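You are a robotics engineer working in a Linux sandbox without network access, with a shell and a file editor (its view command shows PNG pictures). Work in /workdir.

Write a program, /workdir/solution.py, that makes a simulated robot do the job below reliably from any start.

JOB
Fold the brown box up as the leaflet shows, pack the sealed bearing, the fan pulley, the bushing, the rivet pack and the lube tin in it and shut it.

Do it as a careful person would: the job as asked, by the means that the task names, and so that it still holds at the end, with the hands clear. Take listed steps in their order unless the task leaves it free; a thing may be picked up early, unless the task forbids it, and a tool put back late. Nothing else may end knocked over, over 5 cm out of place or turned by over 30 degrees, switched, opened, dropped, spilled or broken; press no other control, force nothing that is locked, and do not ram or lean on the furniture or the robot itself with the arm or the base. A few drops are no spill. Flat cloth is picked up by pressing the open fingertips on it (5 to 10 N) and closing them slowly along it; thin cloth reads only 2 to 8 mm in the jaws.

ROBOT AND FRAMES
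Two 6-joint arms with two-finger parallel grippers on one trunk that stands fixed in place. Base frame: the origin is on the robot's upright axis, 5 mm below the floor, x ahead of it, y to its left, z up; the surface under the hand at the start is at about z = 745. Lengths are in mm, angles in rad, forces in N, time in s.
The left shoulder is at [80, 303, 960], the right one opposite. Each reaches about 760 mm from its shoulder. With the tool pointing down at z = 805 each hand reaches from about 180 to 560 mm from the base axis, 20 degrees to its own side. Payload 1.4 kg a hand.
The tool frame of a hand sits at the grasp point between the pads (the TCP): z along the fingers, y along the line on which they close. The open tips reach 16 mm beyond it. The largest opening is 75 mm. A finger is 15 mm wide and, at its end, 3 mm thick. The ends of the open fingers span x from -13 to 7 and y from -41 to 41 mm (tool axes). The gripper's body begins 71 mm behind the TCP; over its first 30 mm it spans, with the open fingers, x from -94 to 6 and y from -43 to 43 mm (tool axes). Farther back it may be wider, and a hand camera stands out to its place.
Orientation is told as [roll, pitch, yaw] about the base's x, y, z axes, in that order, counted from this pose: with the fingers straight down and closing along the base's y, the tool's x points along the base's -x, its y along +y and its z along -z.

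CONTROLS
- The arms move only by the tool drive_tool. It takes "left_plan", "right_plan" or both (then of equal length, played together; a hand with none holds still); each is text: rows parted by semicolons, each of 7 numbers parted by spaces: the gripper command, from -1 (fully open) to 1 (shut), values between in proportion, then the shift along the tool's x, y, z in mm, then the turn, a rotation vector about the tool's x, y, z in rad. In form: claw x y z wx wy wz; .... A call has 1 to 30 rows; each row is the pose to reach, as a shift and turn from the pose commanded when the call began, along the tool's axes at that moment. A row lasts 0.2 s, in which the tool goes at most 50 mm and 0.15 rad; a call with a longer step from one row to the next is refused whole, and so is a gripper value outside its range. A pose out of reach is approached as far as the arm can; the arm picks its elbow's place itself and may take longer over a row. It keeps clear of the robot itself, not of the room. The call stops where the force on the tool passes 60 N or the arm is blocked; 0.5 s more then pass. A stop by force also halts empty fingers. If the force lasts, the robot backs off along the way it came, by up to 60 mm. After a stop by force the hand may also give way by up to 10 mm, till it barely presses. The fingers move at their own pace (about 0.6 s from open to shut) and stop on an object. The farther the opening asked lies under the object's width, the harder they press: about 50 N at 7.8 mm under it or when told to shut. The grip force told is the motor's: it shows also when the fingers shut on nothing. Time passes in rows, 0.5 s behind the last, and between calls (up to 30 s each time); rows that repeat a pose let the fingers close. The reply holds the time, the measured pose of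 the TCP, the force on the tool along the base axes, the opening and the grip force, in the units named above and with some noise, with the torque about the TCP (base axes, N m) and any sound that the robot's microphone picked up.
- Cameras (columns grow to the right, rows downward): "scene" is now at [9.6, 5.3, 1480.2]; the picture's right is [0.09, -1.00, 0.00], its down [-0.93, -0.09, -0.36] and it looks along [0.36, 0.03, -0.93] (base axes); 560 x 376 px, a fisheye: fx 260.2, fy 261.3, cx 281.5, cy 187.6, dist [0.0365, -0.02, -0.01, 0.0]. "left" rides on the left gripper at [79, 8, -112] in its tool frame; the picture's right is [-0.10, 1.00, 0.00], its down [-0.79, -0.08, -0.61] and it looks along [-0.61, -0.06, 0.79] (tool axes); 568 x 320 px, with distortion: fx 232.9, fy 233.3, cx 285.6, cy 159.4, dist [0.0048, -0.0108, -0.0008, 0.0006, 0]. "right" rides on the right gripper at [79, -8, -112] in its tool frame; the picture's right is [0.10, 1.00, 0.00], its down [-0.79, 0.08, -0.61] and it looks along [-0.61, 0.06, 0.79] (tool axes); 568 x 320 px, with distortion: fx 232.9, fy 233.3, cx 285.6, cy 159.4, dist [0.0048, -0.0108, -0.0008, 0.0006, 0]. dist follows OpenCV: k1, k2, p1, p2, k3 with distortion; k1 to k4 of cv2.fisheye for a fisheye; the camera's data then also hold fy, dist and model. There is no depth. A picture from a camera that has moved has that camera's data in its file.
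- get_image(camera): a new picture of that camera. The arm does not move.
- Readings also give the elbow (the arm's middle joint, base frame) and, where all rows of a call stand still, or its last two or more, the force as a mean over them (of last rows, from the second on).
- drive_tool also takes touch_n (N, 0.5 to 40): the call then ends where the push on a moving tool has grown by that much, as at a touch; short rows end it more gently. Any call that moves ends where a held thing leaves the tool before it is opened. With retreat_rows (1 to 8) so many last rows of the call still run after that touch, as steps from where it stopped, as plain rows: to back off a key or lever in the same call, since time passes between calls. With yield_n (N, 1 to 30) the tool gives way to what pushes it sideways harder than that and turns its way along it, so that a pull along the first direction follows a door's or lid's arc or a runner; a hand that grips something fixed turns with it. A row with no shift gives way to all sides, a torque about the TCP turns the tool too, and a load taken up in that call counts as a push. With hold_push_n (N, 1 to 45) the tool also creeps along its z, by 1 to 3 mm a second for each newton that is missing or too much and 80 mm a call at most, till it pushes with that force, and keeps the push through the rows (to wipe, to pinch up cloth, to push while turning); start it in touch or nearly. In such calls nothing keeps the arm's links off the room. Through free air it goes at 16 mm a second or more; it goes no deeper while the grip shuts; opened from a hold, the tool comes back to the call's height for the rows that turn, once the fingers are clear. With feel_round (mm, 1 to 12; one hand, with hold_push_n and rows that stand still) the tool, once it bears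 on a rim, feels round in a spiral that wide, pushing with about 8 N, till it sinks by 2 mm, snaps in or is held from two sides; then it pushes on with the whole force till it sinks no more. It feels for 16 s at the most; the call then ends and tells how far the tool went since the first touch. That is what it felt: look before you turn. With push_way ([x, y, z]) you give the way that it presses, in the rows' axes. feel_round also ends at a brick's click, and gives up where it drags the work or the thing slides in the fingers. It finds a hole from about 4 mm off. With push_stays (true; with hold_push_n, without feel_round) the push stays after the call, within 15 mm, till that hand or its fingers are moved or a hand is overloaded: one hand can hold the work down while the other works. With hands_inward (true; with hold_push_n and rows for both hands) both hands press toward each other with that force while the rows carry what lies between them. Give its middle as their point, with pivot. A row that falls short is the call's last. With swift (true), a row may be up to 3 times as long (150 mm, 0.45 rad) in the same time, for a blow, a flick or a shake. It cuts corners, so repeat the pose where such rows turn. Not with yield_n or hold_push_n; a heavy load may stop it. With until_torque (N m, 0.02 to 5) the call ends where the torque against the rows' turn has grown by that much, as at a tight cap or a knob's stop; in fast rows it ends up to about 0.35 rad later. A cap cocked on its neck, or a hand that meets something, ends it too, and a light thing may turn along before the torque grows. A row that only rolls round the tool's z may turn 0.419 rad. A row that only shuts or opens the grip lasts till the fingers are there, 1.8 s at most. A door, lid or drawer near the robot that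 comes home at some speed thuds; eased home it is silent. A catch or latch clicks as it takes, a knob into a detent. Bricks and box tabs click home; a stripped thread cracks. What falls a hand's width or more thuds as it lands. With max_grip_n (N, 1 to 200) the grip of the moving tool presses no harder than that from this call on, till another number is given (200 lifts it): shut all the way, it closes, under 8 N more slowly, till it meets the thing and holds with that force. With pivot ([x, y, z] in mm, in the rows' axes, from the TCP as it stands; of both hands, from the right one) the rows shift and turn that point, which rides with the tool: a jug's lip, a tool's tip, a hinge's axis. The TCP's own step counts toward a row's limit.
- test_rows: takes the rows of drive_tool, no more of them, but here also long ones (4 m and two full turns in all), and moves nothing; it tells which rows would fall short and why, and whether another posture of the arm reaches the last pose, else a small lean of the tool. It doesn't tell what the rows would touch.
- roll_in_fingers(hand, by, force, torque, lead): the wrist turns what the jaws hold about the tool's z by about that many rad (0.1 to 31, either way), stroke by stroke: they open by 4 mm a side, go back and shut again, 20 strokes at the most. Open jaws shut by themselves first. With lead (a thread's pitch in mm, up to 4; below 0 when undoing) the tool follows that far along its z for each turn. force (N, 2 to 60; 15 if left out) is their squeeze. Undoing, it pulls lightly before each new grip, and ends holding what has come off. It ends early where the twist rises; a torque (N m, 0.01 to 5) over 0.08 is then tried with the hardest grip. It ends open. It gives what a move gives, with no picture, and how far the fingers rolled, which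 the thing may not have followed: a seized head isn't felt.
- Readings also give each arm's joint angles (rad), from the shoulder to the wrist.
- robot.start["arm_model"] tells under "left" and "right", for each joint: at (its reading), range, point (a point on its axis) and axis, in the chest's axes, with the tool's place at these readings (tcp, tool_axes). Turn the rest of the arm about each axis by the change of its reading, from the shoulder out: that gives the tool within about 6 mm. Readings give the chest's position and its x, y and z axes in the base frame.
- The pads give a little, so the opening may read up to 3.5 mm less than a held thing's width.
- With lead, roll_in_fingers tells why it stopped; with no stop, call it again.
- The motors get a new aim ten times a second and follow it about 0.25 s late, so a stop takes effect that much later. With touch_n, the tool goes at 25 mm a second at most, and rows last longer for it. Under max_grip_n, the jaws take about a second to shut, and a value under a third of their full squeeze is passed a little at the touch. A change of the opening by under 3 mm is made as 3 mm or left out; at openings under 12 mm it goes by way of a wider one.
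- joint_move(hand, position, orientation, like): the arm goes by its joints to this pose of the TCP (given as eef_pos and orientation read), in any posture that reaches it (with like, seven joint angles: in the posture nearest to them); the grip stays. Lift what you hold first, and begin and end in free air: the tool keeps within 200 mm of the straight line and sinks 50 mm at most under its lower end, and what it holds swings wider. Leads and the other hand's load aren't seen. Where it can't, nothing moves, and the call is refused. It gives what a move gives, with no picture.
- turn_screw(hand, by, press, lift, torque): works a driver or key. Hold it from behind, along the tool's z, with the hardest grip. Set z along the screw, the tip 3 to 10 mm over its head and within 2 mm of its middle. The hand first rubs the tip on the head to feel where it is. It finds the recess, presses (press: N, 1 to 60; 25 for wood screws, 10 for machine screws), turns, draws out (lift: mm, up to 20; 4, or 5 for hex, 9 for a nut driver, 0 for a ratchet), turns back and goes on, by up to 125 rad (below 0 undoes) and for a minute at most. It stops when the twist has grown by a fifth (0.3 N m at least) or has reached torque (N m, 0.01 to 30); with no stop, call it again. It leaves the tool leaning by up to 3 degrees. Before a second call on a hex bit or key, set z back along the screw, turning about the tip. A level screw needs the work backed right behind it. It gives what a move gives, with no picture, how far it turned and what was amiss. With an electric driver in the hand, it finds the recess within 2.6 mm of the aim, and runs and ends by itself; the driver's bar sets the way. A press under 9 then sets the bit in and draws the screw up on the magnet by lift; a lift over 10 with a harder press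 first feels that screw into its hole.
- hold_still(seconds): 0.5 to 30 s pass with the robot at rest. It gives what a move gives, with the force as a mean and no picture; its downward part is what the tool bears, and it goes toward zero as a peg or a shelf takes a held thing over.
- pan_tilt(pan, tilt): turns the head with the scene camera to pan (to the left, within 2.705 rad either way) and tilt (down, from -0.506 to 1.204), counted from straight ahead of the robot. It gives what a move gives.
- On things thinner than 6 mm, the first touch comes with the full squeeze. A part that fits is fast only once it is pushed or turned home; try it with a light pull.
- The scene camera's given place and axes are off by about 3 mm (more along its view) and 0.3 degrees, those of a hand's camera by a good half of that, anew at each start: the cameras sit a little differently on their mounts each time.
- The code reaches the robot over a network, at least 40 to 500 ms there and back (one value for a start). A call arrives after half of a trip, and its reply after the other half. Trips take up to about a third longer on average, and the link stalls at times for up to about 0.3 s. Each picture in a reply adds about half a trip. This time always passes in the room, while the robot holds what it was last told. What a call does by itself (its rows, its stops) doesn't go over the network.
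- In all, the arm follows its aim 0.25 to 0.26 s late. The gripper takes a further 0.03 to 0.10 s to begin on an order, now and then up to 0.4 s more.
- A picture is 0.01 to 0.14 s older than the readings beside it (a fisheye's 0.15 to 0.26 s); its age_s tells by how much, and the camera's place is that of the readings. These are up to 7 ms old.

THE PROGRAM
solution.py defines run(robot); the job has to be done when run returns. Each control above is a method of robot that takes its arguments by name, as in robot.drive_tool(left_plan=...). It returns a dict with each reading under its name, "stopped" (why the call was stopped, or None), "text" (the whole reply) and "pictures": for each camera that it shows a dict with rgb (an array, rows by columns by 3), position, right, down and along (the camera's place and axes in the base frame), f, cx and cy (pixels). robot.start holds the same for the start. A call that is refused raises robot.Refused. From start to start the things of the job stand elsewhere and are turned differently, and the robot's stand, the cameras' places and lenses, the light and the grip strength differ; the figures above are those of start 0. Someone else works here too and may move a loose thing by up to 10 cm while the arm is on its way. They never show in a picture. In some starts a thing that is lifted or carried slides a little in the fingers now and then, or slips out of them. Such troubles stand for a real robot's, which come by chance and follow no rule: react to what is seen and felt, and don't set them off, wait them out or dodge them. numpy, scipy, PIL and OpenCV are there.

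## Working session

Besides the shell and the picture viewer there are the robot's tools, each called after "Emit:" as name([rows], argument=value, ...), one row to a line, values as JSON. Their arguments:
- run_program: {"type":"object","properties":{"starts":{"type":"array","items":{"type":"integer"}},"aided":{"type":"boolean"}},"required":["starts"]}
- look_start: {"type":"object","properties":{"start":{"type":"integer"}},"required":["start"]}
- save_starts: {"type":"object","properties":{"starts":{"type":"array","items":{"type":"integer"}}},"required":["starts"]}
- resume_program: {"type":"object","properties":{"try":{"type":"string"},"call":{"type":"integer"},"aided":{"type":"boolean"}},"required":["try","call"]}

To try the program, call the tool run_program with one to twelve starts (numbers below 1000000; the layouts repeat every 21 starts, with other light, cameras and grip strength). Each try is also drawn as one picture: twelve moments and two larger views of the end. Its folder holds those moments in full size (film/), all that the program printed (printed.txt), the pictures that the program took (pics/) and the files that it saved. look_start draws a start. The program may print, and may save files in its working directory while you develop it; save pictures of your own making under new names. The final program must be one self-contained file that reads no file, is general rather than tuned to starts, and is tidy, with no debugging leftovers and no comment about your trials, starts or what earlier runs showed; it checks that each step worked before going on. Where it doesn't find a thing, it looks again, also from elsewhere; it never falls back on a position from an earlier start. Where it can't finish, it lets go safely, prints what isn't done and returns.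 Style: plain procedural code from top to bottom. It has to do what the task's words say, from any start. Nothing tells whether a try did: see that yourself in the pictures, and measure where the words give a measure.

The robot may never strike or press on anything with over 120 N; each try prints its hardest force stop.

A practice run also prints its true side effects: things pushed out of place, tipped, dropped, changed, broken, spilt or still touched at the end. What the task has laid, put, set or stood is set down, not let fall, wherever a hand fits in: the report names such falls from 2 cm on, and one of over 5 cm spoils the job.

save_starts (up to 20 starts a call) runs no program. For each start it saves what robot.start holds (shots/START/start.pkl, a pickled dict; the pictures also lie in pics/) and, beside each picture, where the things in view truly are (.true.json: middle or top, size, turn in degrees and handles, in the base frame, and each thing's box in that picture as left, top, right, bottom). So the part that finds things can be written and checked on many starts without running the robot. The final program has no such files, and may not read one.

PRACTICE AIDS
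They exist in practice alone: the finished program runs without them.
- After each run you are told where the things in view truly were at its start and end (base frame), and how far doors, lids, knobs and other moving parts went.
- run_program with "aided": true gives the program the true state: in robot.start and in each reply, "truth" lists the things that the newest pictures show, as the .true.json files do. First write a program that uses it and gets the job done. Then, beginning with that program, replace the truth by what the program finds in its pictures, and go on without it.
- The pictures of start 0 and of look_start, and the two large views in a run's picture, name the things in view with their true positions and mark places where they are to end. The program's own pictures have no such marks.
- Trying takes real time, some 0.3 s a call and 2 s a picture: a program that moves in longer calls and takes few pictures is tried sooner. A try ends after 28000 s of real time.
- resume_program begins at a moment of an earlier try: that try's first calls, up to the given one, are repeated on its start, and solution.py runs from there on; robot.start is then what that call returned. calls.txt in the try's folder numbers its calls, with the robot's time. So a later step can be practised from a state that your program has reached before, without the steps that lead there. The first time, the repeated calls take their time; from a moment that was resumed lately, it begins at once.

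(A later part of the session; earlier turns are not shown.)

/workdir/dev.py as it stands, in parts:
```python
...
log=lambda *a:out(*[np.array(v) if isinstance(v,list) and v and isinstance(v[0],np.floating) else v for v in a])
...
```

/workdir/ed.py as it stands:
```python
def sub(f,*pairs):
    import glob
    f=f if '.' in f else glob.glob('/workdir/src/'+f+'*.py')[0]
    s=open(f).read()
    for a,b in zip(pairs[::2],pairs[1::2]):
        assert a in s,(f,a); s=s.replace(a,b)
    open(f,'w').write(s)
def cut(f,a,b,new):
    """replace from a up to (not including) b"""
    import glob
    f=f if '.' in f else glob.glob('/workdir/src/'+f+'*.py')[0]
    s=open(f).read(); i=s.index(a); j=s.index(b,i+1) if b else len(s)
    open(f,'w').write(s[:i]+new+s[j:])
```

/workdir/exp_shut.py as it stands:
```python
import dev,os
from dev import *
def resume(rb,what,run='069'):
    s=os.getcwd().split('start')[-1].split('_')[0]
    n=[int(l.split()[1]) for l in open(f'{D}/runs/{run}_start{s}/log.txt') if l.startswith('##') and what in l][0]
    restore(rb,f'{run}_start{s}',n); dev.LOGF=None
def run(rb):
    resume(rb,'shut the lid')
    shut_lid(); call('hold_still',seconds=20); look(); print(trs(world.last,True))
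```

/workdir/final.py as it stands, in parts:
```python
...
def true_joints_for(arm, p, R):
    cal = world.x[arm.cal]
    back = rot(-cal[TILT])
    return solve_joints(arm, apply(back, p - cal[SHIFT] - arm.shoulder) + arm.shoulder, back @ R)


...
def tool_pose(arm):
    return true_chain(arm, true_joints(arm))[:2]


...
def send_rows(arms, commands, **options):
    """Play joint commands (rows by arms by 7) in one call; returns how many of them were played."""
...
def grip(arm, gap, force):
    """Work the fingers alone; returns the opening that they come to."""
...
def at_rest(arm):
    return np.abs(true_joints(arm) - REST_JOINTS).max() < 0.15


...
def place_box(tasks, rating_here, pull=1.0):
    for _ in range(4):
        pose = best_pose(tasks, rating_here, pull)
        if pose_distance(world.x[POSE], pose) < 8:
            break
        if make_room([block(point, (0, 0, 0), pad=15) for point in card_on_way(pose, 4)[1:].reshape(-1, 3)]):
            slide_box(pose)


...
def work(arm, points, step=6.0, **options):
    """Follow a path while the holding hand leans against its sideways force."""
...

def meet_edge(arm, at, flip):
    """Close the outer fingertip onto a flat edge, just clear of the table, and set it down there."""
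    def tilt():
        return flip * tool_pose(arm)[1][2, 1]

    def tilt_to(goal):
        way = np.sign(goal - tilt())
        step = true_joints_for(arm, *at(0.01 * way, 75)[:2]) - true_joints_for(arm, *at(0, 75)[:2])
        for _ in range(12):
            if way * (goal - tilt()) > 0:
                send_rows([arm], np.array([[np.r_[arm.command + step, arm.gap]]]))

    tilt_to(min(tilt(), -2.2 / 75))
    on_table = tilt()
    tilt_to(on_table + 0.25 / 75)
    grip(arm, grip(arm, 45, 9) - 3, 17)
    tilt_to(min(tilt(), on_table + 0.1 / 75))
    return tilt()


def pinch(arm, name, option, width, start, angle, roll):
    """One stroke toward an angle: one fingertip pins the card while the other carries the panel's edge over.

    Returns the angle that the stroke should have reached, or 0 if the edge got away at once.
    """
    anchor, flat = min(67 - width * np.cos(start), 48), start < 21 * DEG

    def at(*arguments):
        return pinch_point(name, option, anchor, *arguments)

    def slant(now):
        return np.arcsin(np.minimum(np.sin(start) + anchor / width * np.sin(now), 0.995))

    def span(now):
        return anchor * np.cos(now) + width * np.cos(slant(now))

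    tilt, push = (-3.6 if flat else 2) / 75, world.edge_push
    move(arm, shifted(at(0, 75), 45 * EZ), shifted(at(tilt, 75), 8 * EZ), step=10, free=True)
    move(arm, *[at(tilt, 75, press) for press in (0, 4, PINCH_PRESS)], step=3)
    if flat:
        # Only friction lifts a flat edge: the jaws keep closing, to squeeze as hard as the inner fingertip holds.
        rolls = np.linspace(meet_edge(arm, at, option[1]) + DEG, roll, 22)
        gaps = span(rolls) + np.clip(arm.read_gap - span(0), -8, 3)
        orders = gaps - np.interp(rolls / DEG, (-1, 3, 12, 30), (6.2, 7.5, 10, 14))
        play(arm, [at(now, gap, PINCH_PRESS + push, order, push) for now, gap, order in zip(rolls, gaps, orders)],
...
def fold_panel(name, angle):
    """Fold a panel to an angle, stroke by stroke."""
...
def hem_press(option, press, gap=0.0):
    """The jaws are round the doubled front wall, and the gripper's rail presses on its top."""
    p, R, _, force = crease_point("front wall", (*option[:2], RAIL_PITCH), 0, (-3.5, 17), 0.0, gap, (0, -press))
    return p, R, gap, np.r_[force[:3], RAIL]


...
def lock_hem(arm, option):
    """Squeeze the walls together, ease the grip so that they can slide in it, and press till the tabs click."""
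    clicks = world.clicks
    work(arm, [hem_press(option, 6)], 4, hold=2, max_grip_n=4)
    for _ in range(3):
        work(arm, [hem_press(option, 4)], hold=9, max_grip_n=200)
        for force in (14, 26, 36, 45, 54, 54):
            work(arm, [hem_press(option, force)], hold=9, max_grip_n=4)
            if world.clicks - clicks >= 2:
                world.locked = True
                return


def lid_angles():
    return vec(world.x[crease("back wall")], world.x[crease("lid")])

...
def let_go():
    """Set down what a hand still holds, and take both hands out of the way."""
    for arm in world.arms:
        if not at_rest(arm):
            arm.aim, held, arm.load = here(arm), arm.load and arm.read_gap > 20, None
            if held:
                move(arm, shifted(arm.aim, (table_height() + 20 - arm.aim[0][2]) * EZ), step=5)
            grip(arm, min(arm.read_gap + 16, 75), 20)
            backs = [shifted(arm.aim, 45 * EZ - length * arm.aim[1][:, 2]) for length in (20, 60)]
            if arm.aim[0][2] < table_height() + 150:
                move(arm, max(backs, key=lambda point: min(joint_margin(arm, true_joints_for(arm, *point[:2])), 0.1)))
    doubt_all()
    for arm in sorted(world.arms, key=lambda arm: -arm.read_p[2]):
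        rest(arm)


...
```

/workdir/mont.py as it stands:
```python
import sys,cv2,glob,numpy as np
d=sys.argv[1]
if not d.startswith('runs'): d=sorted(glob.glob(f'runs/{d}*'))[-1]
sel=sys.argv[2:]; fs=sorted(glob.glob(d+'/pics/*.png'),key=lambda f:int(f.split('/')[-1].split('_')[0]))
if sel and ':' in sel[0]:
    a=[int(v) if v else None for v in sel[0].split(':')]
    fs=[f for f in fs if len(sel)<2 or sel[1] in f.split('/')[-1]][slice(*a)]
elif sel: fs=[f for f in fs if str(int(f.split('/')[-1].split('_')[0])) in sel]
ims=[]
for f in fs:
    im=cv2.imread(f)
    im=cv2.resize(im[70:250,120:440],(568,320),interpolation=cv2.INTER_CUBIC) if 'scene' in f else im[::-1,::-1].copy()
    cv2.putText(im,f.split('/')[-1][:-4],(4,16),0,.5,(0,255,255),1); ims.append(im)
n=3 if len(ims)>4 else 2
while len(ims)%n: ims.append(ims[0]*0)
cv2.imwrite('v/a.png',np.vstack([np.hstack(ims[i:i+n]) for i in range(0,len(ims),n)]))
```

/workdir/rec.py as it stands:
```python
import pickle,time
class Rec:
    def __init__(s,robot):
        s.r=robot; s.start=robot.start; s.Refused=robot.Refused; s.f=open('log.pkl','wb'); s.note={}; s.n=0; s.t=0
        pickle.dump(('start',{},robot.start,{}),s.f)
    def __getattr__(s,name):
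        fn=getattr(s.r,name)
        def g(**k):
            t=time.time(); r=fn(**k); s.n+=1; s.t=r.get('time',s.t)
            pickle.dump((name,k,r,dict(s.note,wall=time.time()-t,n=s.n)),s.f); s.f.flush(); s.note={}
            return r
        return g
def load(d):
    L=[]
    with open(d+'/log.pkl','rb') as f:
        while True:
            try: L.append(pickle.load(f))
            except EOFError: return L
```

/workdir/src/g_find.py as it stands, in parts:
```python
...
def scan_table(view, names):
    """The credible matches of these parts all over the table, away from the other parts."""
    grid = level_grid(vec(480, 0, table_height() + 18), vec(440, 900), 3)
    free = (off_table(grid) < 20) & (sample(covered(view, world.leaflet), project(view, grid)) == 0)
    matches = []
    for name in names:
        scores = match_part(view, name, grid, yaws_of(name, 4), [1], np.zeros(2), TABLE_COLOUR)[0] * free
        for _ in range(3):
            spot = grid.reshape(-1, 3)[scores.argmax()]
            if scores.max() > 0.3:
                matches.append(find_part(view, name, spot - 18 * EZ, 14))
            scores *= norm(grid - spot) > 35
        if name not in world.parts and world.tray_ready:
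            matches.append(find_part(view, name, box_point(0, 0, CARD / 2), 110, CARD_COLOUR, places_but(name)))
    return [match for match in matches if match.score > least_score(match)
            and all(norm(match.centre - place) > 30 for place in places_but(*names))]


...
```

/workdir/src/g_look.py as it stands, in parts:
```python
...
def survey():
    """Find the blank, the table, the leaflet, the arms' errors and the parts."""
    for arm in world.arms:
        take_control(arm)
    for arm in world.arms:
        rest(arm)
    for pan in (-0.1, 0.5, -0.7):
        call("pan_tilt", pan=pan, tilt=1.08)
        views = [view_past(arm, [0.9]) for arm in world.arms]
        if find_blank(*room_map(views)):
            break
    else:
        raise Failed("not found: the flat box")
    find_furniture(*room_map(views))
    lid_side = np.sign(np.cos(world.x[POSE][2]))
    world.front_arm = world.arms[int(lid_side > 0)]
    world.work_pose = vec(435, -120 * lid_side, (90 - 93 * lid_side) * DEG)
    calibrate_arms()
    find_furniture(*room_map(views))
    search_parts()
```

```bash
cd /workdir && cat > /tmp/e.py <<'E'
from ed import *
sub('j_fold','''    for _ in range(3):
        work(arm, [hem_press(option, 4)], hold=9, max_grip_n=200)
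''','''    for _ in range(4):
        if arm.read_grip > 15:                  # a grip that does not ease has to be taken anew
            grip(arm, 14, 200)
        work(arm, [hem_press(option, 4)], hold=9, max_grip_n=200)
''','(14, 26, 36, 45, 54, 54)','(14, 26, 36, 45, 51)','''                world.locked = True
                return
''','''                world.locked = True
            if world.locked or arm.read_gap < 5:
                return
            if arm.read_grip > 15:
                break
''')
sub('k_run','''    for arm in world.arms:
        if not at_rest(arm):
            arm.aim,''','''    for arm in sorted(world.arms, key=lambda arm: arm.read_gap):
        if not at_rest(arm):
            arm.aim,''','grip(arm, min(arm.read_gap + 16, 75), 20)','grip(arm, min(arm.read_gap + 16, 75) if held else 75, 20)')
E
PYTHONPATH=. python /tmp/e.py; python - <<'E'
import rec
L=rec.load('runs/089_start61')
for name,k,r,note in L[1:]:
    if 144<=note['n']<=159 and name!='get_image':
        print(note['n'],name,{a:(b if 'plan' not in a else (len(b.split(';')),b.split(';')[-1][:30])) for a,b in k.items()},r.get('right_finger_gap'),r.get('right_grip_force'),r.get('right_eef_pos'),r.get('right_contact_force'),r.get('right_joint angles'))
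E
sed -n "/^## 478/,/^## .* fold the right wing/p" runs/089_start57/log.txt | grep -v "^tilt" | cut -c1-150
```

```text
144 drive_tool {'right_plan': (5, '-0.20000 0.00000 0.00000 0.000'), 'max_grip_n': 9} 58.0 6.8 [496.4, -199.5, 760.8] [2.0, 2.1, 33.5] [0.298, 1.152, 0.0, 0.944, 1.185, 1.539, -1.021]
145 drive_tool {'right_plan': (5, '-0.46667 0.00000 0.00000 0.000'), 'max_grip_n': 17} 57.5 15.6 [495.8, -199.4, 759.6] [-1.6, 0.6, 34.2] [0.298, 1.154, 0.0, 0.944, 1.185, 1.539, -1.021]
146 drive_tool {'right_plan': (24, '-0.09268 50.34498 133.16423 -1'), 'max_grip_n': 30} 43.7 9.6 [482.3, -199.9, 762.7] [7.1, -1.6, 27.1] [0.443, 0.737, 0.0, 1.866, 0.195, 1.923, -0.951]
147 drive_tool {'right_plan': (8, '-1.00000 -31.48350 -139.99227 ')} 74.8 0.1 [502.8, -198.6, 780.2] [-3.8, -1.2, 1.3] [0.361, 0.846, 0.0, 1.464, 0.677, 1.724, -0.976]
148 drive_tool {'right_plan': (4, '-1.00000 -0.79007 -18.52622 -7')} 74.8 0.2 [499.5, -199.9, 829.0] [-0.3, 0.3, -2.4] [0.358, 0.757, 0.0, 1.41, 0.829, 1.714, -0.974]
151 drive_tool {'right_plan': (8, '-1.00000 -3.12609 24.22032 82.')} 74.8 0.1 [495.2, -194.4, 773.2] [-5.7, -1.4, 0.2] [0.311, 1.086, 0.0, 1.016, 1.141, 1.548, -0.99]
152 drive_tool {'right_plan': (8, '-1.00000 2.00546 8.85441 100.6')} 74.3 0.0 [487.9, -197.0, 760.1] [-1.2, 0.0, 31.3] [0.311, 1.11, 0.0, 1.03, 1.136, 1.545, -0.99]
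153 drive_tool {'right_plan': (1, '-1.00000 -0.02963 0.04706 -0.5')} 74.8 0.7 [488.2, -196.4, 761.5] [3.5, 0.7, 34.5] [0.311, 1.101, 0.0, 1.042, 1.126, 1.545, -0.99]
154 drive_tool {'right_plan': (5, '-0.20000 0.00000 0.00000 0.000'), 'max_grip_n': 9} 59.3 13.0 [483.9, -195.5, 760.2] [1.3, 2.2, 33.9] [0.312, 1.1, 0.0, 1.051, 1.131, 1.538, -0.986]
155 drive_tool {'right_plan': (5, '-0.50133 0.00000 0.00000 0.000'), 'max_grip_n': 17} 59.1 16.5 [483.5, -195.7, 759.8] [0.5, 0.7, 34.3] [0.312, 1.1, 0.0, 1.051, 1.131, 1.538, -0.986]
156 drive_tool {'right_plan': (25, '0.00214 54.45076 139.30495 -1.'), 'max_grip_n': 30} 53.1 0.1 [480.5, -192.4, 770.3] [-2.4, 1.0, 4.6] [0.44, 0.744, 0.0, 1.765, 0.36, 1.866, -0.899]
157 hold_still {'seconds': 1} 43.0 0.0 [475.8, -193.8, 769.5] [-1.0, -0.7, 0.4] [0.44, 0.744, 0.0, 1.763, 0.384, 1.862, -0.899]
158 drive_tool {'right_plan': (5, '-0.57333 0.00000 0.00000 0.000'), 'max_grip_n': 20} 59.1 0.0 [479.9, -194.5, 772.6] [0.2, 1.0, 1.7] [0.438, 0.744, 0.0, 1.756, 0.38, 1.874, -0.904]
159 drive_tool {'right_plan': (5, '-0.57333 4.84226 -24.46987 -80')} 59.1 0.0 [464.6, -196.9, 830.4] [-0.3, -0.4, -2.6] [0.445, 0.609, 0.0, 1.705, 0.623, 1.868, -0.881]
## 478 fold the left wing t1022
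plan fold the left wing l [0.0,1.0,-0.2] [] 0.75
L481 0.94 Rs89 @436,-93,-7
 pinch 28 e11 [66.6 45.6 0. -14.6] want 0 tip -84,248,2 F -9,2,14 Ls=89 box=(420,-86,750,-7,0)
L506 0.94 Lw3(0) @430,-91,-7
 pinch 28 e11 [65.8 42.6 0. -10.1] want 0 tip -79,248,2 F -8,2,17 box=(417,-85,750,-6,0)
L529 0.90 @425,-91,-7
 pinch 28 e11 [67. 46. 0. -13.4] want 0 tip -83,245,2 F -8,2,16 box=(413,-85,750,-6,0)
L552 0.89 Lw0
 pinch 28 e11 [66. 44.8 0. -14.5] want 0 tip -84,245,2 F -8,1,17 T=80 box=(409,-85,750,-6,0)
L574 0.92 @420,-89,-5
 pinch 28 e11 [66. 45.8 0.1 -9.5] want 0 tip -79,243,2 F -8,1,18 box=(406,-84,750,-5,0)
 pinch 28 e11 [67. 44. 0. -9.] want 0 tip -78,245,2 F -6,1,17 box=(403,-84,750,-5,0)
L605 0.92 @411,-89,-5
## 609 fold the left wing t1218
plan fold the left wing l [25.0,1.0,-0.2] [] 0.76
 pinch 28 e11 [68.8 48.2 0.1 -14. ] want 0 tip -84,271,2 F -7,1,18 box=(400,-83,750,-5,0)
 pinch 28 e11 [67. 47.4 0.1 -10.8] want 0 tip -80,268,2 F -7,1,16 box=(396,-82,750,-4,0)
L653 0.93 @405,-85,-5
 pinch 28 e11 [68. 45.8 0. -1.2] want 0 tip -73,268,1 F -5,2,18 
L683 0.86 err5,-5,-5,-1
 pinch 28 e11 [69.2 46.8 0. 5.8] want 0 tip -67,267,1 F -4,2,20 
 pinch 28 e11 [69.6 48. 0. 6.2] want 0 tip -66,267,1 F -4,3,22 
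 pinch 28 e11 [70.4 47.8 0.1 4.6] want 0 tip -68,269,1 F -4,2,21 
L773 0.83 Lw3
 pinch 28 e11 [66.8 44.8 0. -0.2] want 0 tip -73,270,1 F -5,2,20 box=(394,-79,750,-4,0)
L798 0.82 Lw0 @400,-84,-5
 pinch 28 e11 [67. 44.6 0.2 -0.5] want 0 tip -74,270,1 F -5,2,19 
L824 0.87 Lw4(1)
L828 0.86 @404,-80,-3 err11,-2,-5,1
## 828 fold the left wing t1520
slide [410. -120. -3.]
choose slide the box l [0.0,0.0,-1.0,0.2] 0.99
CUT row 1 (row 1: joint 4 at its end (1 is at the shoulder); short by 21.0 mm and 0.035 rad)
L840 0.82 @404,-75,-5 err10,3,-5,-1
plan fold the left wing l [0.0,-1.0,0.2] [] 0.48
L843 0.92 err11,-1,-5,0
CUT row 8 (row 8: the arm would meet the robot's body; short by 27.0 mm and 0.087 rad)
 pinch 28 e11 [59.8 38.2 0.1 -29.7] want 0 tip -100,249,1 F -7,1,18 box=(390,-77,750,-4,0)
L864 0.93 Lw-3(1)
CUT row 7 (row 7: the arm would meet the robot's body; short by 10.0 mm and 0.035 rad)
 pinch 28 e11 [56.8 37.6 0.1 -29.3] want 0 tip -99,252,1 F -2,0,24 
L885 0.92 Lw4(1) @399,-78,-3
CUT row 7 (row 7: the arm would meet the robot's body; short by 20.0 mm and 0.07 rad)
 pinch 28 e11 [60.4 39.2 0.1 -30.5] want 0 tip -101,250,2 F -6,1,19 box=(386,-75,750,-3,0)
L903 0.93 Lw-1
CUT row 7 (row 7: the arm would meet the robot's body; short by 25.0 mm and 0.087 rad)
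CUT stopped in row 3 (left hand): the force on the tool passed its limit at 64 N (the readings are from after the stop); the commanded pose is now the
TROUBLE a move was cut short: stopped in row 3 (left hand): the force on the tool passed its limit at 64 N (the readings are from after the stop); the
CUT row 12 (row 12: the arm would meet the robot's body; short by 3.0 mm and 0.035 rad)
L926 0.92 Fl-3(0)
## 926 fold the left wing t1674
slide [410. -120. -3.]
choose slide the box l [0.0,0.0,-1.0,0.2] 0.99
L936 0.94 @411,-114,-1
plan fold the left wing l [-25.0,-1.0,0.2] [] 0.27
CUT row 8 (row 8: the arm would meet the robot's body; short by 25.0 mm and 0.087 rad)
 pinch 28 e11 [69.6 47.2 0.1 -16.5] want 0 tip -86,228,2 F -3,1,27 box=(393,-110,750,-1,0)
L956 0.94 @403,-112,-1
CUT row 7 (row 7: the arm would meet the robot's body; short by 12.0 mm and 0.035 rad)
 pinch 28 e11 [67.2 45.2 0.1 -15.9] want 0 tip -85,226,2 F -5,1,23 box=(389,-110,750,-1,0)
L971 0.94 Lw2
CUT row 7 (row 7: the arm would meet the robot's body; short by 17.0 mm and 0.052 rad)
 pinch 28 e11 [57.8 40.4 10.5 -19.3] want 55 tip -89,226,2 F -7,3,22 F=90 Lw=41
L987 0.89 Lw17
CUT row 7 (row 7: the arm would meet the robot's body; short by 6.0 mm and 0.017 rad)
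 pinch 30 e11 [68.4 44. 9.2 -19.7] want 75 tip -88,225,2 F -8,0,23 Lw=51 box=(391,-115,750,-2,0)
L1004 0.92 Lw27(22) @402,-117,-2
 pinch 32 p11 [66.4 42. 0.5 -1.9] want 93 tip -66,218,2 F 0,-1,28 Lw=95
L1012 0.89 Lw47(50)
 pinch 40 p11 [54.2 13.8 0. -7. ] want 160 tip -65,222,2 F -1,-2,29 Lw=159
L1022 0.92 Lw97(94)
## 1026 fold the right wing t1859
```

```bash
cd /workdir && sed -n "/^## 478/,/^## .* fold the flap/p" runs/089_start57/log.txt | grep "^tilt\|pinch.* e[0-9]\|^plan" | sed 's/ tip.*F / F /' | awk '/^tilt/{t=$0;next}{print $0, t; t=""}' | sed 's/box=([^)]*)//' | cut -c1-150; echo; sed -n "1,/^## 478/p" runs/089_start57/log.txt | grep "^tilt\|pinch.* e[0-9-]\|^plan.*\(side\|inner\)" | sed 's/ tip.*F / F /' | awk '/^tilt/{t=$0;next}{print $0, t; t=""}' | sed 's/box=([^)]*)//' | cut -c1-150
```

```text
plan fold the left wing l [0.0,1.0,-0.2] [] 0.75 
 pinch 28 e11 [66.6 45.6 0. -14.6] want 0 F -9,2,14 Ls=89  tilt -1.7/......-3.2/....-1.4/......-3.3 0.1
 pinch 28 e11 [65.8 42.6 0. -10.1] want 0 F -8,2,17  tilt -2.0/....-2.3/.....-1.4/.....-2.2 0.0
 pinch 28 e11 [67. 46. 0. -13.4] want 0 F -8,2,16  tilt -2.0/....-2.3/....-1.3/......-2.8 0.1
 pinch 28 e11 [66. 44.8 0. -14.5] want 0 F -8,1,17 T=80  tilt -2.0/....-2.8/....-1.4/.....-2.9 0.1
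 pinch 28 e11 [66. 45.8 0.1 -9.5] want 0 F -8,1,18  tilt -2.7/-2.7/.-1.4/......-3.0 0.0
 pinch 28 e11 [67. 44. 0. -9.] want 0 F -6,1,17  tilt -2.5/-2.5/.-1.4/.....-2.5 0.1
plan fold the left wing l [25.0,1.0,-0.2] [] 0.76 
 pinch 28 e11 [68.8 48.2 0.1 -14. ] want 0 F -7,1,18  tilt -1.9/.....-2.4/.....-1.3/......-2.8 0.0
 pinch 28 e11 [67. 47.4 0.1 -10.8] want 0 F -7,1,16  tilt -2.4/-2.4/.-1.4/......-2.7 0.0
 pinch 28 e11 [68. 45.8 0. -1.2] want 0 F -5,2,18  tilt -2.0/............-0.7/.....-0.6/....-0.7 2.6
 pinch 28 e11 [69.2 46.8 0. 5.8] want 0 F -4,2,20  tilt 5.1/............0.1/.....0.2/...0.0 10.3
 pinch 28 e11 [69.6 48. 0. 6.2] want 0 F -4,3,22  tilt 7.6/............0.1/.....0.8/....-0.1 12.9
 pinch 28 e11 [70.4 47.8 0.1 4.6] want 0 F -4,2,21  tilt 7.8/............-0.4/.....-0.0/.....-0.5 0.9
 pinch 28 e11 [66.8 44.8 0. -0.2] want 0 F -5,2,20  tilt 6.7/............-1.0/.-0.3/...-0.9 0.1
 pinch 28 e11 [67. 44.6 0.2 -0.5] want 0 F -5,2,19  tilt 6.8/............-0.7/..0.0/...-1.1 0.1
plan fold the left wing l [0.0,-1.0,0.2] [] 0.48 
 pinch 28 e11 [59.8 38.2 0.1 -29.7] want 0 F -7,1,18  tilt -4.2/-4.2/..-1.4/........-5.0 0.1
 pinch 28 e11 [56.8 37.6 0.1 -29.3] want 0 F -2,0,24  tilt -4.4/-4.4/..-1.5/........-4.9 0.2
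 pinch 28 e11 [60.4 39.2 0.1 -30.5] want 0 F -6,1,19  tilt -4.0/-4.0/.-2.0/......-3.9 0.1
plan fold the left wing l [-25.0,-1.0,0.2] [] 0.27 tilt -3.7/-3.7/..-2.1/......-4.5 0.0
 pinch 28 e11 [69.6 47.2 0.1 -16.5] want 0 F -3,1,27  tilt -2.2/-2.2/..-1.9/....-2.3 0.1
 pinch 28 e11 [67.2 45.2 0.1 -15.9] want 0 F -5,1,23  tilt -2.5/-2.5/.-2.0/...-2.6 0.0
 pinch 28 e11 [57.8 40.4 10.5 -19.3] want 55 F -7,3,22 F=90 Lw=41 tilt -2.5/-2.5/.....-2.9/-2.9 1.6
 pinch 30 e11 [68.4 44. 9.2 -19.7] want 75 F -8,0,23 Lw=51  tilt -2.7/-2.7/..-2.0/.....-3.0 0.1
plan fold the right wing l [-25.0,1.0,0.0] [] 0.85 
 pinch 28 e11 [68.2 48.6 0.1 -4.8] want 0 F 9,1,19 Lw=94 Rw=8  tilt -4.4/-4.4/..-3.4/.....-4.8 0.1
 pinch 28 e11 [68.4 47.4 4.6 -6.8] want 56 F 8,-1,19 Rw=57 tilt -4.3/-4.3/..-3.7/....-4.7 0.1

plan fold the right side r [0.0,-1.0,0.0] [] 0.88 
 pinch 19 e3 [69.6 54. 7.6 -8. ] want 43 F 6,2,25 Rs=41  tilt -3.1/-3.1/..-3.1/-3.1 8.8
 pinch 21 e3 [59.6 42.8 22. -16.1] want 61 F 8,0,22 Rs=52  tilt -2.2/-2.2/..-3.3/-3.3 14.7
plan fold the left side r [0.0,1.0,0.2] [] 0.78 
 pinch 19 e6 [68.2 54. 10.6 -7.6] want 43 F -7,-1,22 Ls=41 Rs=81  tilt -2.8/-2.8/...-2.9/-2.9 14.8
 pinch 20 e6 [65.6 47.6 8.8 -11.3] want 57 F -7,-1,22 Ls=56 tilt -2.6/-2.6/...-3.0/-3.0 10.6
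 pinch 22 e6 [63.6 42.8 8.4 -12.7] want 66 F -8,-1,22 Ls=67  tilt -2.8/-2.8/...-3.0/-3.0 14.9
plan lift the inner wall r [0.0,-1.0,0.2] [] 0.94 
 pinch 14 e9 [68. 47.2 0.1 -0.9] want 0 F -5,-7,25 I=8 Rbe=89 Rfe=91 Rs=89  tilt -2.5/-2.5/.....-1.8/......-2.4 14.3
plan lift the inner wall r [0.0,-1.0,0.2] [] 0.94 
 pinch 14 e11 [63.8 44.6 0.6 -6. ] want 0 F 0,-2,2 I=46 Rfe=88 T=9  tilt -2.7/-2.7/.....-2.3/......-2.8 14.4
plan roll the inner wall over r [55.0,-1.0,0.0] [0.0,115.0,1.0,0.3] 0.67 
```

```bash
cd /workdir && cat tips.py; OMP_NUM_THREADS=1 python tips.py 089_start57 482:504; python mont.py 089_start57 $(ls runs/089_start57/pics | grep left.png | awk -F_ '$1>515 && $1<570{print $1+0}' | head -2)
```

```text
"""fingertip places in the box frame for logged calls: tips.py RUN a:b (call numbers)"""
import sys,glob,rec
from dev import *
d=sorted(glob.glob(f'runs/{sys.argv[1]}*'))[-1]; L=rec.load(d)
I=lambda v:','.join('%.0f'%x for x in v)
for rng in sys.argv[2:]:
  a,b=[int(v) for v in rng.split(':')]
  for n,k,r,note in L[1:]:
    i=note['n']
    if i>b: break
    if 'world' in note: undump(note['world'])
    for arm in getattr(world,'arms',[]):
        if 'left_eef_pos' in r: read_arm(arm,r)
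        if arm.hand+'_plan' in k:
            rows=k[arm.hand+'_plan'].split(';'); row=np.array(rows[-1].split(),float); p,R=chain(arm,arm.command)[:2]
            arm.command=solve_joints(arm,p+R@row[1:4],R@rot(row[4:]))
            if i<a: continue
            p,R=tool_pose(arm); c,Rb=box_pose(); t=[Rb.T@(p+R@vec(1+6*np.sign(-R[2,0]),s*arm.read_gap/2,16)-c) for s in(-1,1)]
            print(i,arm.hand[0],len(rows),*['%s,%.1f'%(I(v[:2]),v[2]) for v in t],'gap',arm.read_gap,arm.read_grip,'F',I(Rb.T@r[arm.hand+'_contact_force']),'lead',I(Rb.T@(chain(arm,arm.command)[0]-arm.read_p)),trs(r))
    if n=='get_image' and i>=a: print(i,'look',k['camera'],world.x[BOX][:3],trs(r))
482 l 7 -58,236,16.5 -133,233,11.6 gap 75.0 0.1 F 0,1,2 lead -14,8,-16 Lbe=89 Ls=89 Rbe=89 Rs=89 box=(424,-88,750,-7,0)
483 l 8 -78,242,-2.4 -152,239,-4.1 gap 74.8 0.1 F 5,1,26 lead -111,48,-42 T=80
484 l 1 -78,242,-2.5 -153,239,-4.1 gap 74.8 0.1 F 6,0,26 lead -111,48,-42 
485 l 1 -78,242,-2.6 -153,239,-4.2 gap 74.8 0.2 F 8,0,27 lead -111,48,-43 
486 l 1 -78,242,-2.5 -153,239,-4.2 gap 74.6 0.1 F 8,-0,28 lead -112,48,-44 
487 l 1 -78,244,-2.1 -153,239,-3.9 gap 74.2 0.0 F 10,0,28 lead -112,48,-45 
488 l 1 -79,245,-2.0 -152,239,-4.0 gap 74.0 0.1 F 10,1,30 lead -112,47,-46 
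489 l 1 -79,245,-0.8 -152,239,-4.0 gap 74.0 0.1 F 9,2,31 lead -112,47,-47 
490 l 1 -78,245,-0.9 -152,239,-4.0 gap 74.2 0.0 F 7,2,30 lead -112,47,-46 
491 l 1 -78,245,-0.9 -152,239,-4.1 gap 74.0 0.0 F 5,1,32 lead -112,47,-45 
492 l 1 -78,245,-1.1 -152,239,-4.1 gap 74.2 0.0 F 5,1,30 lead -111,47,-44 
493 l 1 -78,245,-1.8 -152,239,-4.0 gap 74.2 0.2 F 5,1,30 lead -111,47,-43 
494 l 5 -82,244,-2.7 -152,239,-4.1 gap 70.2 5.6 F 2,0,30 lead -109,47,-43 
495 l 5 -83,244,-2.7 -152,239,-4.0 gap 69.4 10.1 F 3,-0,31 lead -109,47,-43 box=(421,-86,750,-7,0)
496 l 1 -83,244,-2.8 -152,239,-4.0 gap 69.4 10.4 F 3,0,29 lead -109,47,-44 
497 l 1 -83,244,-2.8 -152,239,-4.1 gap 69.4 10.4 F 4,0,31 lead -110,47,-45 
498 l 1 -84,244,-2.7 -152,239,-4.1 gap 68.4 5.8 F 5,-1,32 lead -109,47,-45 
499 l 1 -86,244,-2.3 -153,239,-4.1 gap 67.0 0.0 F 7,-1,32 lead -109,48,-46 
500 l 1 -86,244,-2.0 -153,239,-4.1 gap 66.6 0.0 F 7,1,33 lead -109,48,-47 
501 l 1 -86,244,-1.1 -152,239,-4.0 gap 66.6 0.1 F 8,3,34 lead -109,48,-48 
502 l 25 -86,245,1.9 -124,243,26.8 gap 45.6 0.0 F -9,2,14 lead 38,14,-55 
503 l 8 -62,239,14.5 -134,236,32.3 gap 74.8 0.0 F 3,0,-1 lead -2,5,-4 
504 l 4 -68,236,63.2 -141,233,82.5 gap 74.8 0.0 F 0,0,-2 lead -5,4,4 
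```

```bash
cd /workdir && cat > /tmp/e.py <<'E'
from ed import *
cut('j_fold','def meet_edge','def pinch(arm','''def meet_edge(arm, at, flip):
    """Feel for the table with the outer fingertip, close it onto a flat edge just clear of that, and set it down."""
    def height():
        return 75 * flip * tool_pose(arm)[1][2, 1]

    def tilt(way, enough):
        step = true_joints_for(arm, *at(0.01 * way, 75)[:2]) - true_joints_for(arm, *at(0, 75)[:2])
        heights = [height()]
        while len(heights) < 20 and not enough(heights):
            send_rows([arm], np.array([[np.r_[arm.command + step, arm.gap]]]))
            heights.append(height())
        steps.append(" ".join("%.1f" % h for h in heights))  # DEV

    steps = []  # DEV
    tilt(1, lambda heights: heights[-1] > 1)
    tilt(-1, lambda heights: heights[0] - heights[-1] > 1.2 and heights[-2] - heights[-1] < 0.2)
    on_table = height()
    tilt(1, lambda heights: heights[-1] > on_table + 0.25)
    grip(arm, grip(arm, 45, 9) - 3, 17)
    tilt(-1, lambda heights: heights[-1] < on_table + 0.1)
    log("  tilt", " / ".join(steps), arm.read_grip)  # DEV
    return height() / 75


''')
sub('j_fold','''    tilt, push = (-3.6 if flat else 2) / 75, world.edge_push''','''    tilt, push = 2 / 75, world.edge_push''')
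E
PYTHONPATH=. python /tmp/e.py; sed -n '/^def joint_ease/,$p' src/d_room.py; cat > exp.py <<'E'
import dev
from dev import *
from exp_shut import resume
def run(rb):
    resume(rb,'fold the left wing','089')
    fold_panel('left wing',160*DEG); fold_panel('right wing',160*DEG)
E
```

```text
def joint_ease(arm, q):
    """From 1 up, these paths keep well off the joints' stops; under 0, they are unusable."""
    jumps = np.abs(np.diff(q, axis=-2)).max((-1, -2), initial=0) > 2.2
    return np.where(jumps, -1, (joint_margin(arm, q).min(-1) - 0.05) / 0.2)


def rate(arm, keys, costs, blocks, touched, guarded, keep=60):
    """Rate stacked key poses by their room at the joints and around the arm; under 0 is unusable."""
    p, R, gap, force = keys
    q = true_joints_for(arm, p, R)
    ease = joint_ease(arm, q)
    rating = np.full(ease.shape, -1.0)
    order = np.argsort(costs - np.minimum(ease, 1), kind="stable")
    order = order[ease[order] > 0]
    for first in range(0, len(order), keep):
        some = order[first:first + keep]
        if rating.max() >= min(ease[some[0]], 1) - costs[some[0]] + 2:
            break
        push = joint_loads(arm, q[some], force[some])[1]
        aim = q[some] + push / STIFFNESS
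        worst = np.minimum.reduce([
            np.interp(strain(arm, q[some], push).max(-1), (1, 1.22, 1.55, 2), (1, 0.12, 0, -1)),
            ease[some], (joint_margin(arm, aim).min(-1) - 0.04) / 0.15,
            (clearance(arm, q[some], gap[some], blocks, touched).min(-1) - 2) / 20,
            clearance(arm, aim, gap[some], BODY_BLOCKS).min(-1) / 10,
            np.where(force[some, :, 2] < -10, -off_table(p[some]) / 30 - 1.2, 1).min(-1)])
        apart = (distance(arm_balls(arm, aim, gap[some]), guarded) - GUARD_RADII).min((-1, -2))
        merit = np.minimum(worst, 1) + np.minimum(apart / 40 - 1, 0) - costs[some]
        rating[some] = np.where(worst > 0, np.maximum(merit + 2, 0.01), -1)
    return rating


def ranked(options, keys_of, cost_of, arms=None, blocks=(), touched=None, guarded=(), count=1):
    """Each arm's best (rating, arm, option) for a motion whose key poses depend on the option."""
    keys, costs = stack([keys_of(*option) for option in options]), vec(*[cost_of(*o) for o in options])
    touched = (card_blocks() if touched is None else touched) + [table_block()]
    found = []
    for arm in arms or world.arms:
        rating = rate(arm, keys, costs, fixed_blocks() + list(blocks), touched, guarded)
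        found += [(rating[k], arm, options[k]) for k in np.argsort(-rating)[:count] if rating[k] > 0]
    return sorted(found, key=lambda item: -item[0])


def choose(what, *arguments, **options):
    found = ranked(*arguments, **options)
    if not found:
        raise Failed("no arm has room to " + what)
    log("choose", what, found[0][1].hand[0], np.round(found[0][2], 1).tolist(), round(found[0][0] - 2, 2))  # DEV
    return found[0][1:]
```

Emit:
resume_program(try="089_start57", call=478, aided=true)

```text
start 57: the program ran to its end; ended at 1545 s after 348 calls; force stops 0; side effects: none; picture: runs/091_start57/film.png
truly, at the start (base frame, mm): brown box middle [367.0, -94.0, 750.0], turned 7.0 degrees; sealed bearing middle [460.0, -346.0, 756.0], turned -154.0 degrees; brown box inside top [366.0, -92.0, 751.0], turned 7.0 degrees; fan pulley middle [272.0, -416.0, 760.0], turned -136.0 degrees; bushing middle [373.0, -340.0, 757.0], turned -68.0 degrees; rivet pack middle [647.0, 275.0, 759.0], turned 47.0 degrees; lube tin middle [457.0, 294.0, 758.0], turned 128.0 degrees; brown box front wall middle [380.0, -209.0, 750.0], turned to -0.0 degrees (shut 90.0, open 0.0); brown box wall top middle [383.0, -236.0, 750.0], turned to -0.0 degrees (shut 90.0, open 0.0); brown box left front ear middle [256.0, -225.0, 750.0], turned to -0.0 degrees (shut 90.0, open 0.0); brown box inner wall middle [386.0, -263.0, 750.0], turned to 0.0 degrees (shut 90.0, open 0.0); brown box left side middle [242.0, -109.0, 750.0], turned to 0.0 degrees (shut 90.0, open 0.0); brown box lid flap middle [327.0, 236.0, 750.0], turned to 0.0 degrees (shut 90.0, open 0.0); brown box right front ear middle [505.0, -196.0, 750.0], turned to -0.0 degrees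 (shut 90.0, open 0.0); brown box right side middle [491.0, -79.0, 750.0], turned to 0.0 degrees (shut 90.0, open 0.0); brown box back wall middle [353.0, 21.0, 750.0], turned to -0.0 degrees (shut 90.0, open 0.0)
truly, at the end (base frame, mm): brown box middle [402.0, -157.0, 750.0], turned 8.0 degrees; sealed bearing middle [462.0, -474.0, 756.0], turned 163.0 degrees; brown box inside top [402.0, -155.0, 751.0], turned 8.0 degrees; fan pulley middle [272.0, -416.0, 760.0], turned -136.0 degrees; bushing middle [362.0, -475.0, 757.0], turned -68.0 degrees; rivet pack middle [647.0, 275.0, 759.0], turned 47.0 degrees; lube tin middle [484.0, 450.0, 758.0], turned -22.0 degrees; brown box left side middle [301.0, -171.0, 774.0], turned to 89.3 degrees (shut 90.0, open 0.0); brown box wall top middle [415.0, -244.0, 798.0], turned to 80.1 degrees (shut 90.0, open 0.0); brown box lid flap middle [354.0, 172.0, 750.0], turned to 0.2 degrees (shut 90.0, open 0.0); brown box front wall middle [415.0, -247.0, 774.0], turned to 89.5 degrees (shut 90.0, open 0.0); brown box inner wall middle [414.0, -240.0, 775.0], turned to 98.9 degrees (shut 90.0, open 0.0); brown box left back ear middle [315.0, -80.0, 774.0], turned to 88.8 degrees (shut 90.0, open 0.0); brown box left lid wing middle [254.0, 54.0, 750.0], turned to 0.5 degrees (shut 90.0, open 0.0); brown box right front ear middle [487.0, -234.0, 774.0], turned to 89.6 degrees (shut 90.0, open 0.0); brown box lid middle [369.0, 67.0, 750.0], turned to 0.0 degrees (shut 90.0, open 0.0)
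truly, parts that move: brown box front wall turns from 90 (shut) to 0 (open) degrees: -0 at the start, -0.1 to 90.9 on the way, 89.5 at the end; brown box wall top turns from 90 (shut) to 0 (open) degrees: -0 at the start, -1.5 to 81.2 on the way, 80.1 at the end; brown box left front ear turns from 90 (shut) to 0 (open) degrees: -0 at the start, -10 to 139.4 on the way, 89.6 at the end; brown box inner wall turns from 90 (shut) to 0 (open) degrees: 0 at the start, -0.4 to 122.5 on the way, 98.9 at the end; brown box left side turns from 90 (shut) to 0 (open) degrees: 0 at the start, 0 to 139.3 on the way, 89.3 at the end; brown box lid flap turns from 90 (shut) to 0 (open) degrees: 0 at the start, 0 to 0.2 on the way, 0.2 at the end; brown box right front ear turns from 90 (shut) to 0 (open) degrees: -0 at the start, -5 to 142.4 on the way, 89.6 at the end; brown box right side turns from 90 (shut) to 0 (open) degrees: 0 at the start, 0 to 136.9 on the way, 88.7 at the end
 38.4 0. -6.6] want 0 tip -76,244,2 F -6,2,16 
tilt 2.8 / 2.8 2.9 2.1 1.3 0.2 0.2 / 0.2 0.1 0.1 -0.0 0.7 / -0.2 15.1
 pinch 28 e11 [64. 43.6 0.1 -3.1] want 0 tip -72,243,2 F -6,1,16 
L543 0.93 Lw3(0)
tilt 3.5 / 3.5 3.5 2.8 2.3 1.2 0.9 -0.5 -0.8 -1.1 -1.2 / -1.2 -1.3 -1.4 -1.4 -1.2 -1.0 -0.1 / -1.4 10.9
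 pinch 28 e11 [63.6 43. 0. -3.6] want 0 tip -72,243,2 F -8,1,17 
tilt 2.9 / 2.9 2.3 2.1 1.2 1.1 / 1.1 1.0 1.1 1.0 1.8 / 0.7 14.4
 pinch 28 e11 [64. 43.2 0.1 -2.2] want 0 tip -71,242,2 F -8,1,17 
tilt 2.8 / 2.8 2.8 2.4 1.8 1.3 -0.4 -1.0 -1.3 -1.6 -1.5 / -1.5 -1.5 -1.5 -1.6 -1.3 -1.0 / -1.3 -1.2 -1.2 -1.2 -1.4 5.3
 pinch 28 e11 [70.2 50.8 0. -6. ] want 0 tip -75,244,2 F -7,1,17 
L611 0.93 @429,-91,-8
tilt 3.6 / 3.6 3.1 2.6 2.1 1.2 0.4 -0.3 -1.1 -1.2 / -1.2 -1.2 -1.3 -1.4 -1.1 -0.7 / -1.4 15.4
 pinch 28 e11 [62.8 41.6 0.1 -4.9] want 0 tip -73,243,2 F -6,1,18 
tilt 3.1 / 3.1 3.0 2.8 2.0 0.9 0.6 -0.7 -1.2 -1.2 / -1.2 -1.3 -1.4 -1.3 -1.0 -0.1 / -1.6 15.0
 pinch 28 e11 [63.4 41.8 0.1 -3.8] want 0 tip -72,244,2 F -7,1,17 box=(421,-87,750,-7,0)
L659 0.93 F86(90) I98 @434,-90,-7
slide [410. -160. 7.]
choose slide the box r [0.0,0.0,1.0,0.2] 0.99
L669 0.92 Rfe90 @412,-157,7 err13,-2,-5,0
plan fold the right wing l [0.0,1.0,0.0] [] 0.98
L672 0.92 @408,-158,6 err9,-2,-5,-1
tilt 3.8 / 3.8 3.8 3.0 2.4 2.1 1.0 0.5 0.4 / 0.4 -0.2 -0.4 -0.3 0.4 1.1 / -0.8 9.2
 pinch 28 e11 [58.2 37.4 0. -4.9] want 0 tip 74,235,3 F 8,-4,22 box=(399,-155,750,7,0)
tilt 3.6 / 3.6 3.3 3.0 2.6 1.9 1.4 0.5 -0.3 -1.1 -1.9 -2.4 -3.1 -3.3 -3.8 -4.1 -4.6 -4.9 -5.4 -5.9 -6.4 / -6.4 -6.3 -6.1 -5.8 / -4.1 -4.1 -4.0 -4.1 -4.5 -4.5 -5.1 -5.9 -6.4 0.1
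 pinch 28 e11 [57. 38.2 0.1 -21.8] want 0 tip 92,236,2 F 12,-2,18 box=(402,-154,750,7,0)
tilt 3.2 / 3.2 3.1 2.6 2.1 1.2 0.6 0.4 -1.0 -2.1 -2.8 -3.1 -3.6 -3.8 / -3.8 -3.5 -3.8 -3.6 -3.1 / -3.6 -3.4 -3.5 -3.8 0.5
 pinch 28 e11 [67.2 47. 0.3 -7.6] want 0 tip 77,236,3 F 8,-3,22 
L760 0.91 Rw5(1)
tilt 1.8 / 1.8 1.1 0.9 -0.3 -0.6 -1.6 -1.7 / -1.7 -1.5 -1.6 -1.2 / -2.3 14.2
 pinch 28 e11 [67.4 45.6 0.1 -1.4] want 0 tip 70,240,2 F 7,-3,26 Rw=7
L778 0.91 Rw6
tilt 1.6 / 1.6 1.2 1.2 0.7 0.3 -0.9 -1.7 -2.5 -3.1 -3.5 -3.9 -4.0 / -4.0 -3.9 -3.6 / -3.2 -3.5 -3.7 -3.9 -4.4 0.1
 pinch 28 e11 [68.8 48.8 5.4 -12.5] want 58 tip 82,240,3 F 11,-2,21 Rw=58
L804 0.91 Rw27 @412,-158,8
 pinch 32 p11 [63.2 47.2 8.1 -1. ] want 92 tip 66,237,-1 F 3,-3,25 Rw=84 box=(402,-157,750,8,0)
L812 0.89 Rw45(41)
 pinch 40 p11 [64.8 15.6 0.2 -0.7] want 160 tip 58,238,-1 F 1,-2,31 Rw=156
L822 0.90 Rw94
```

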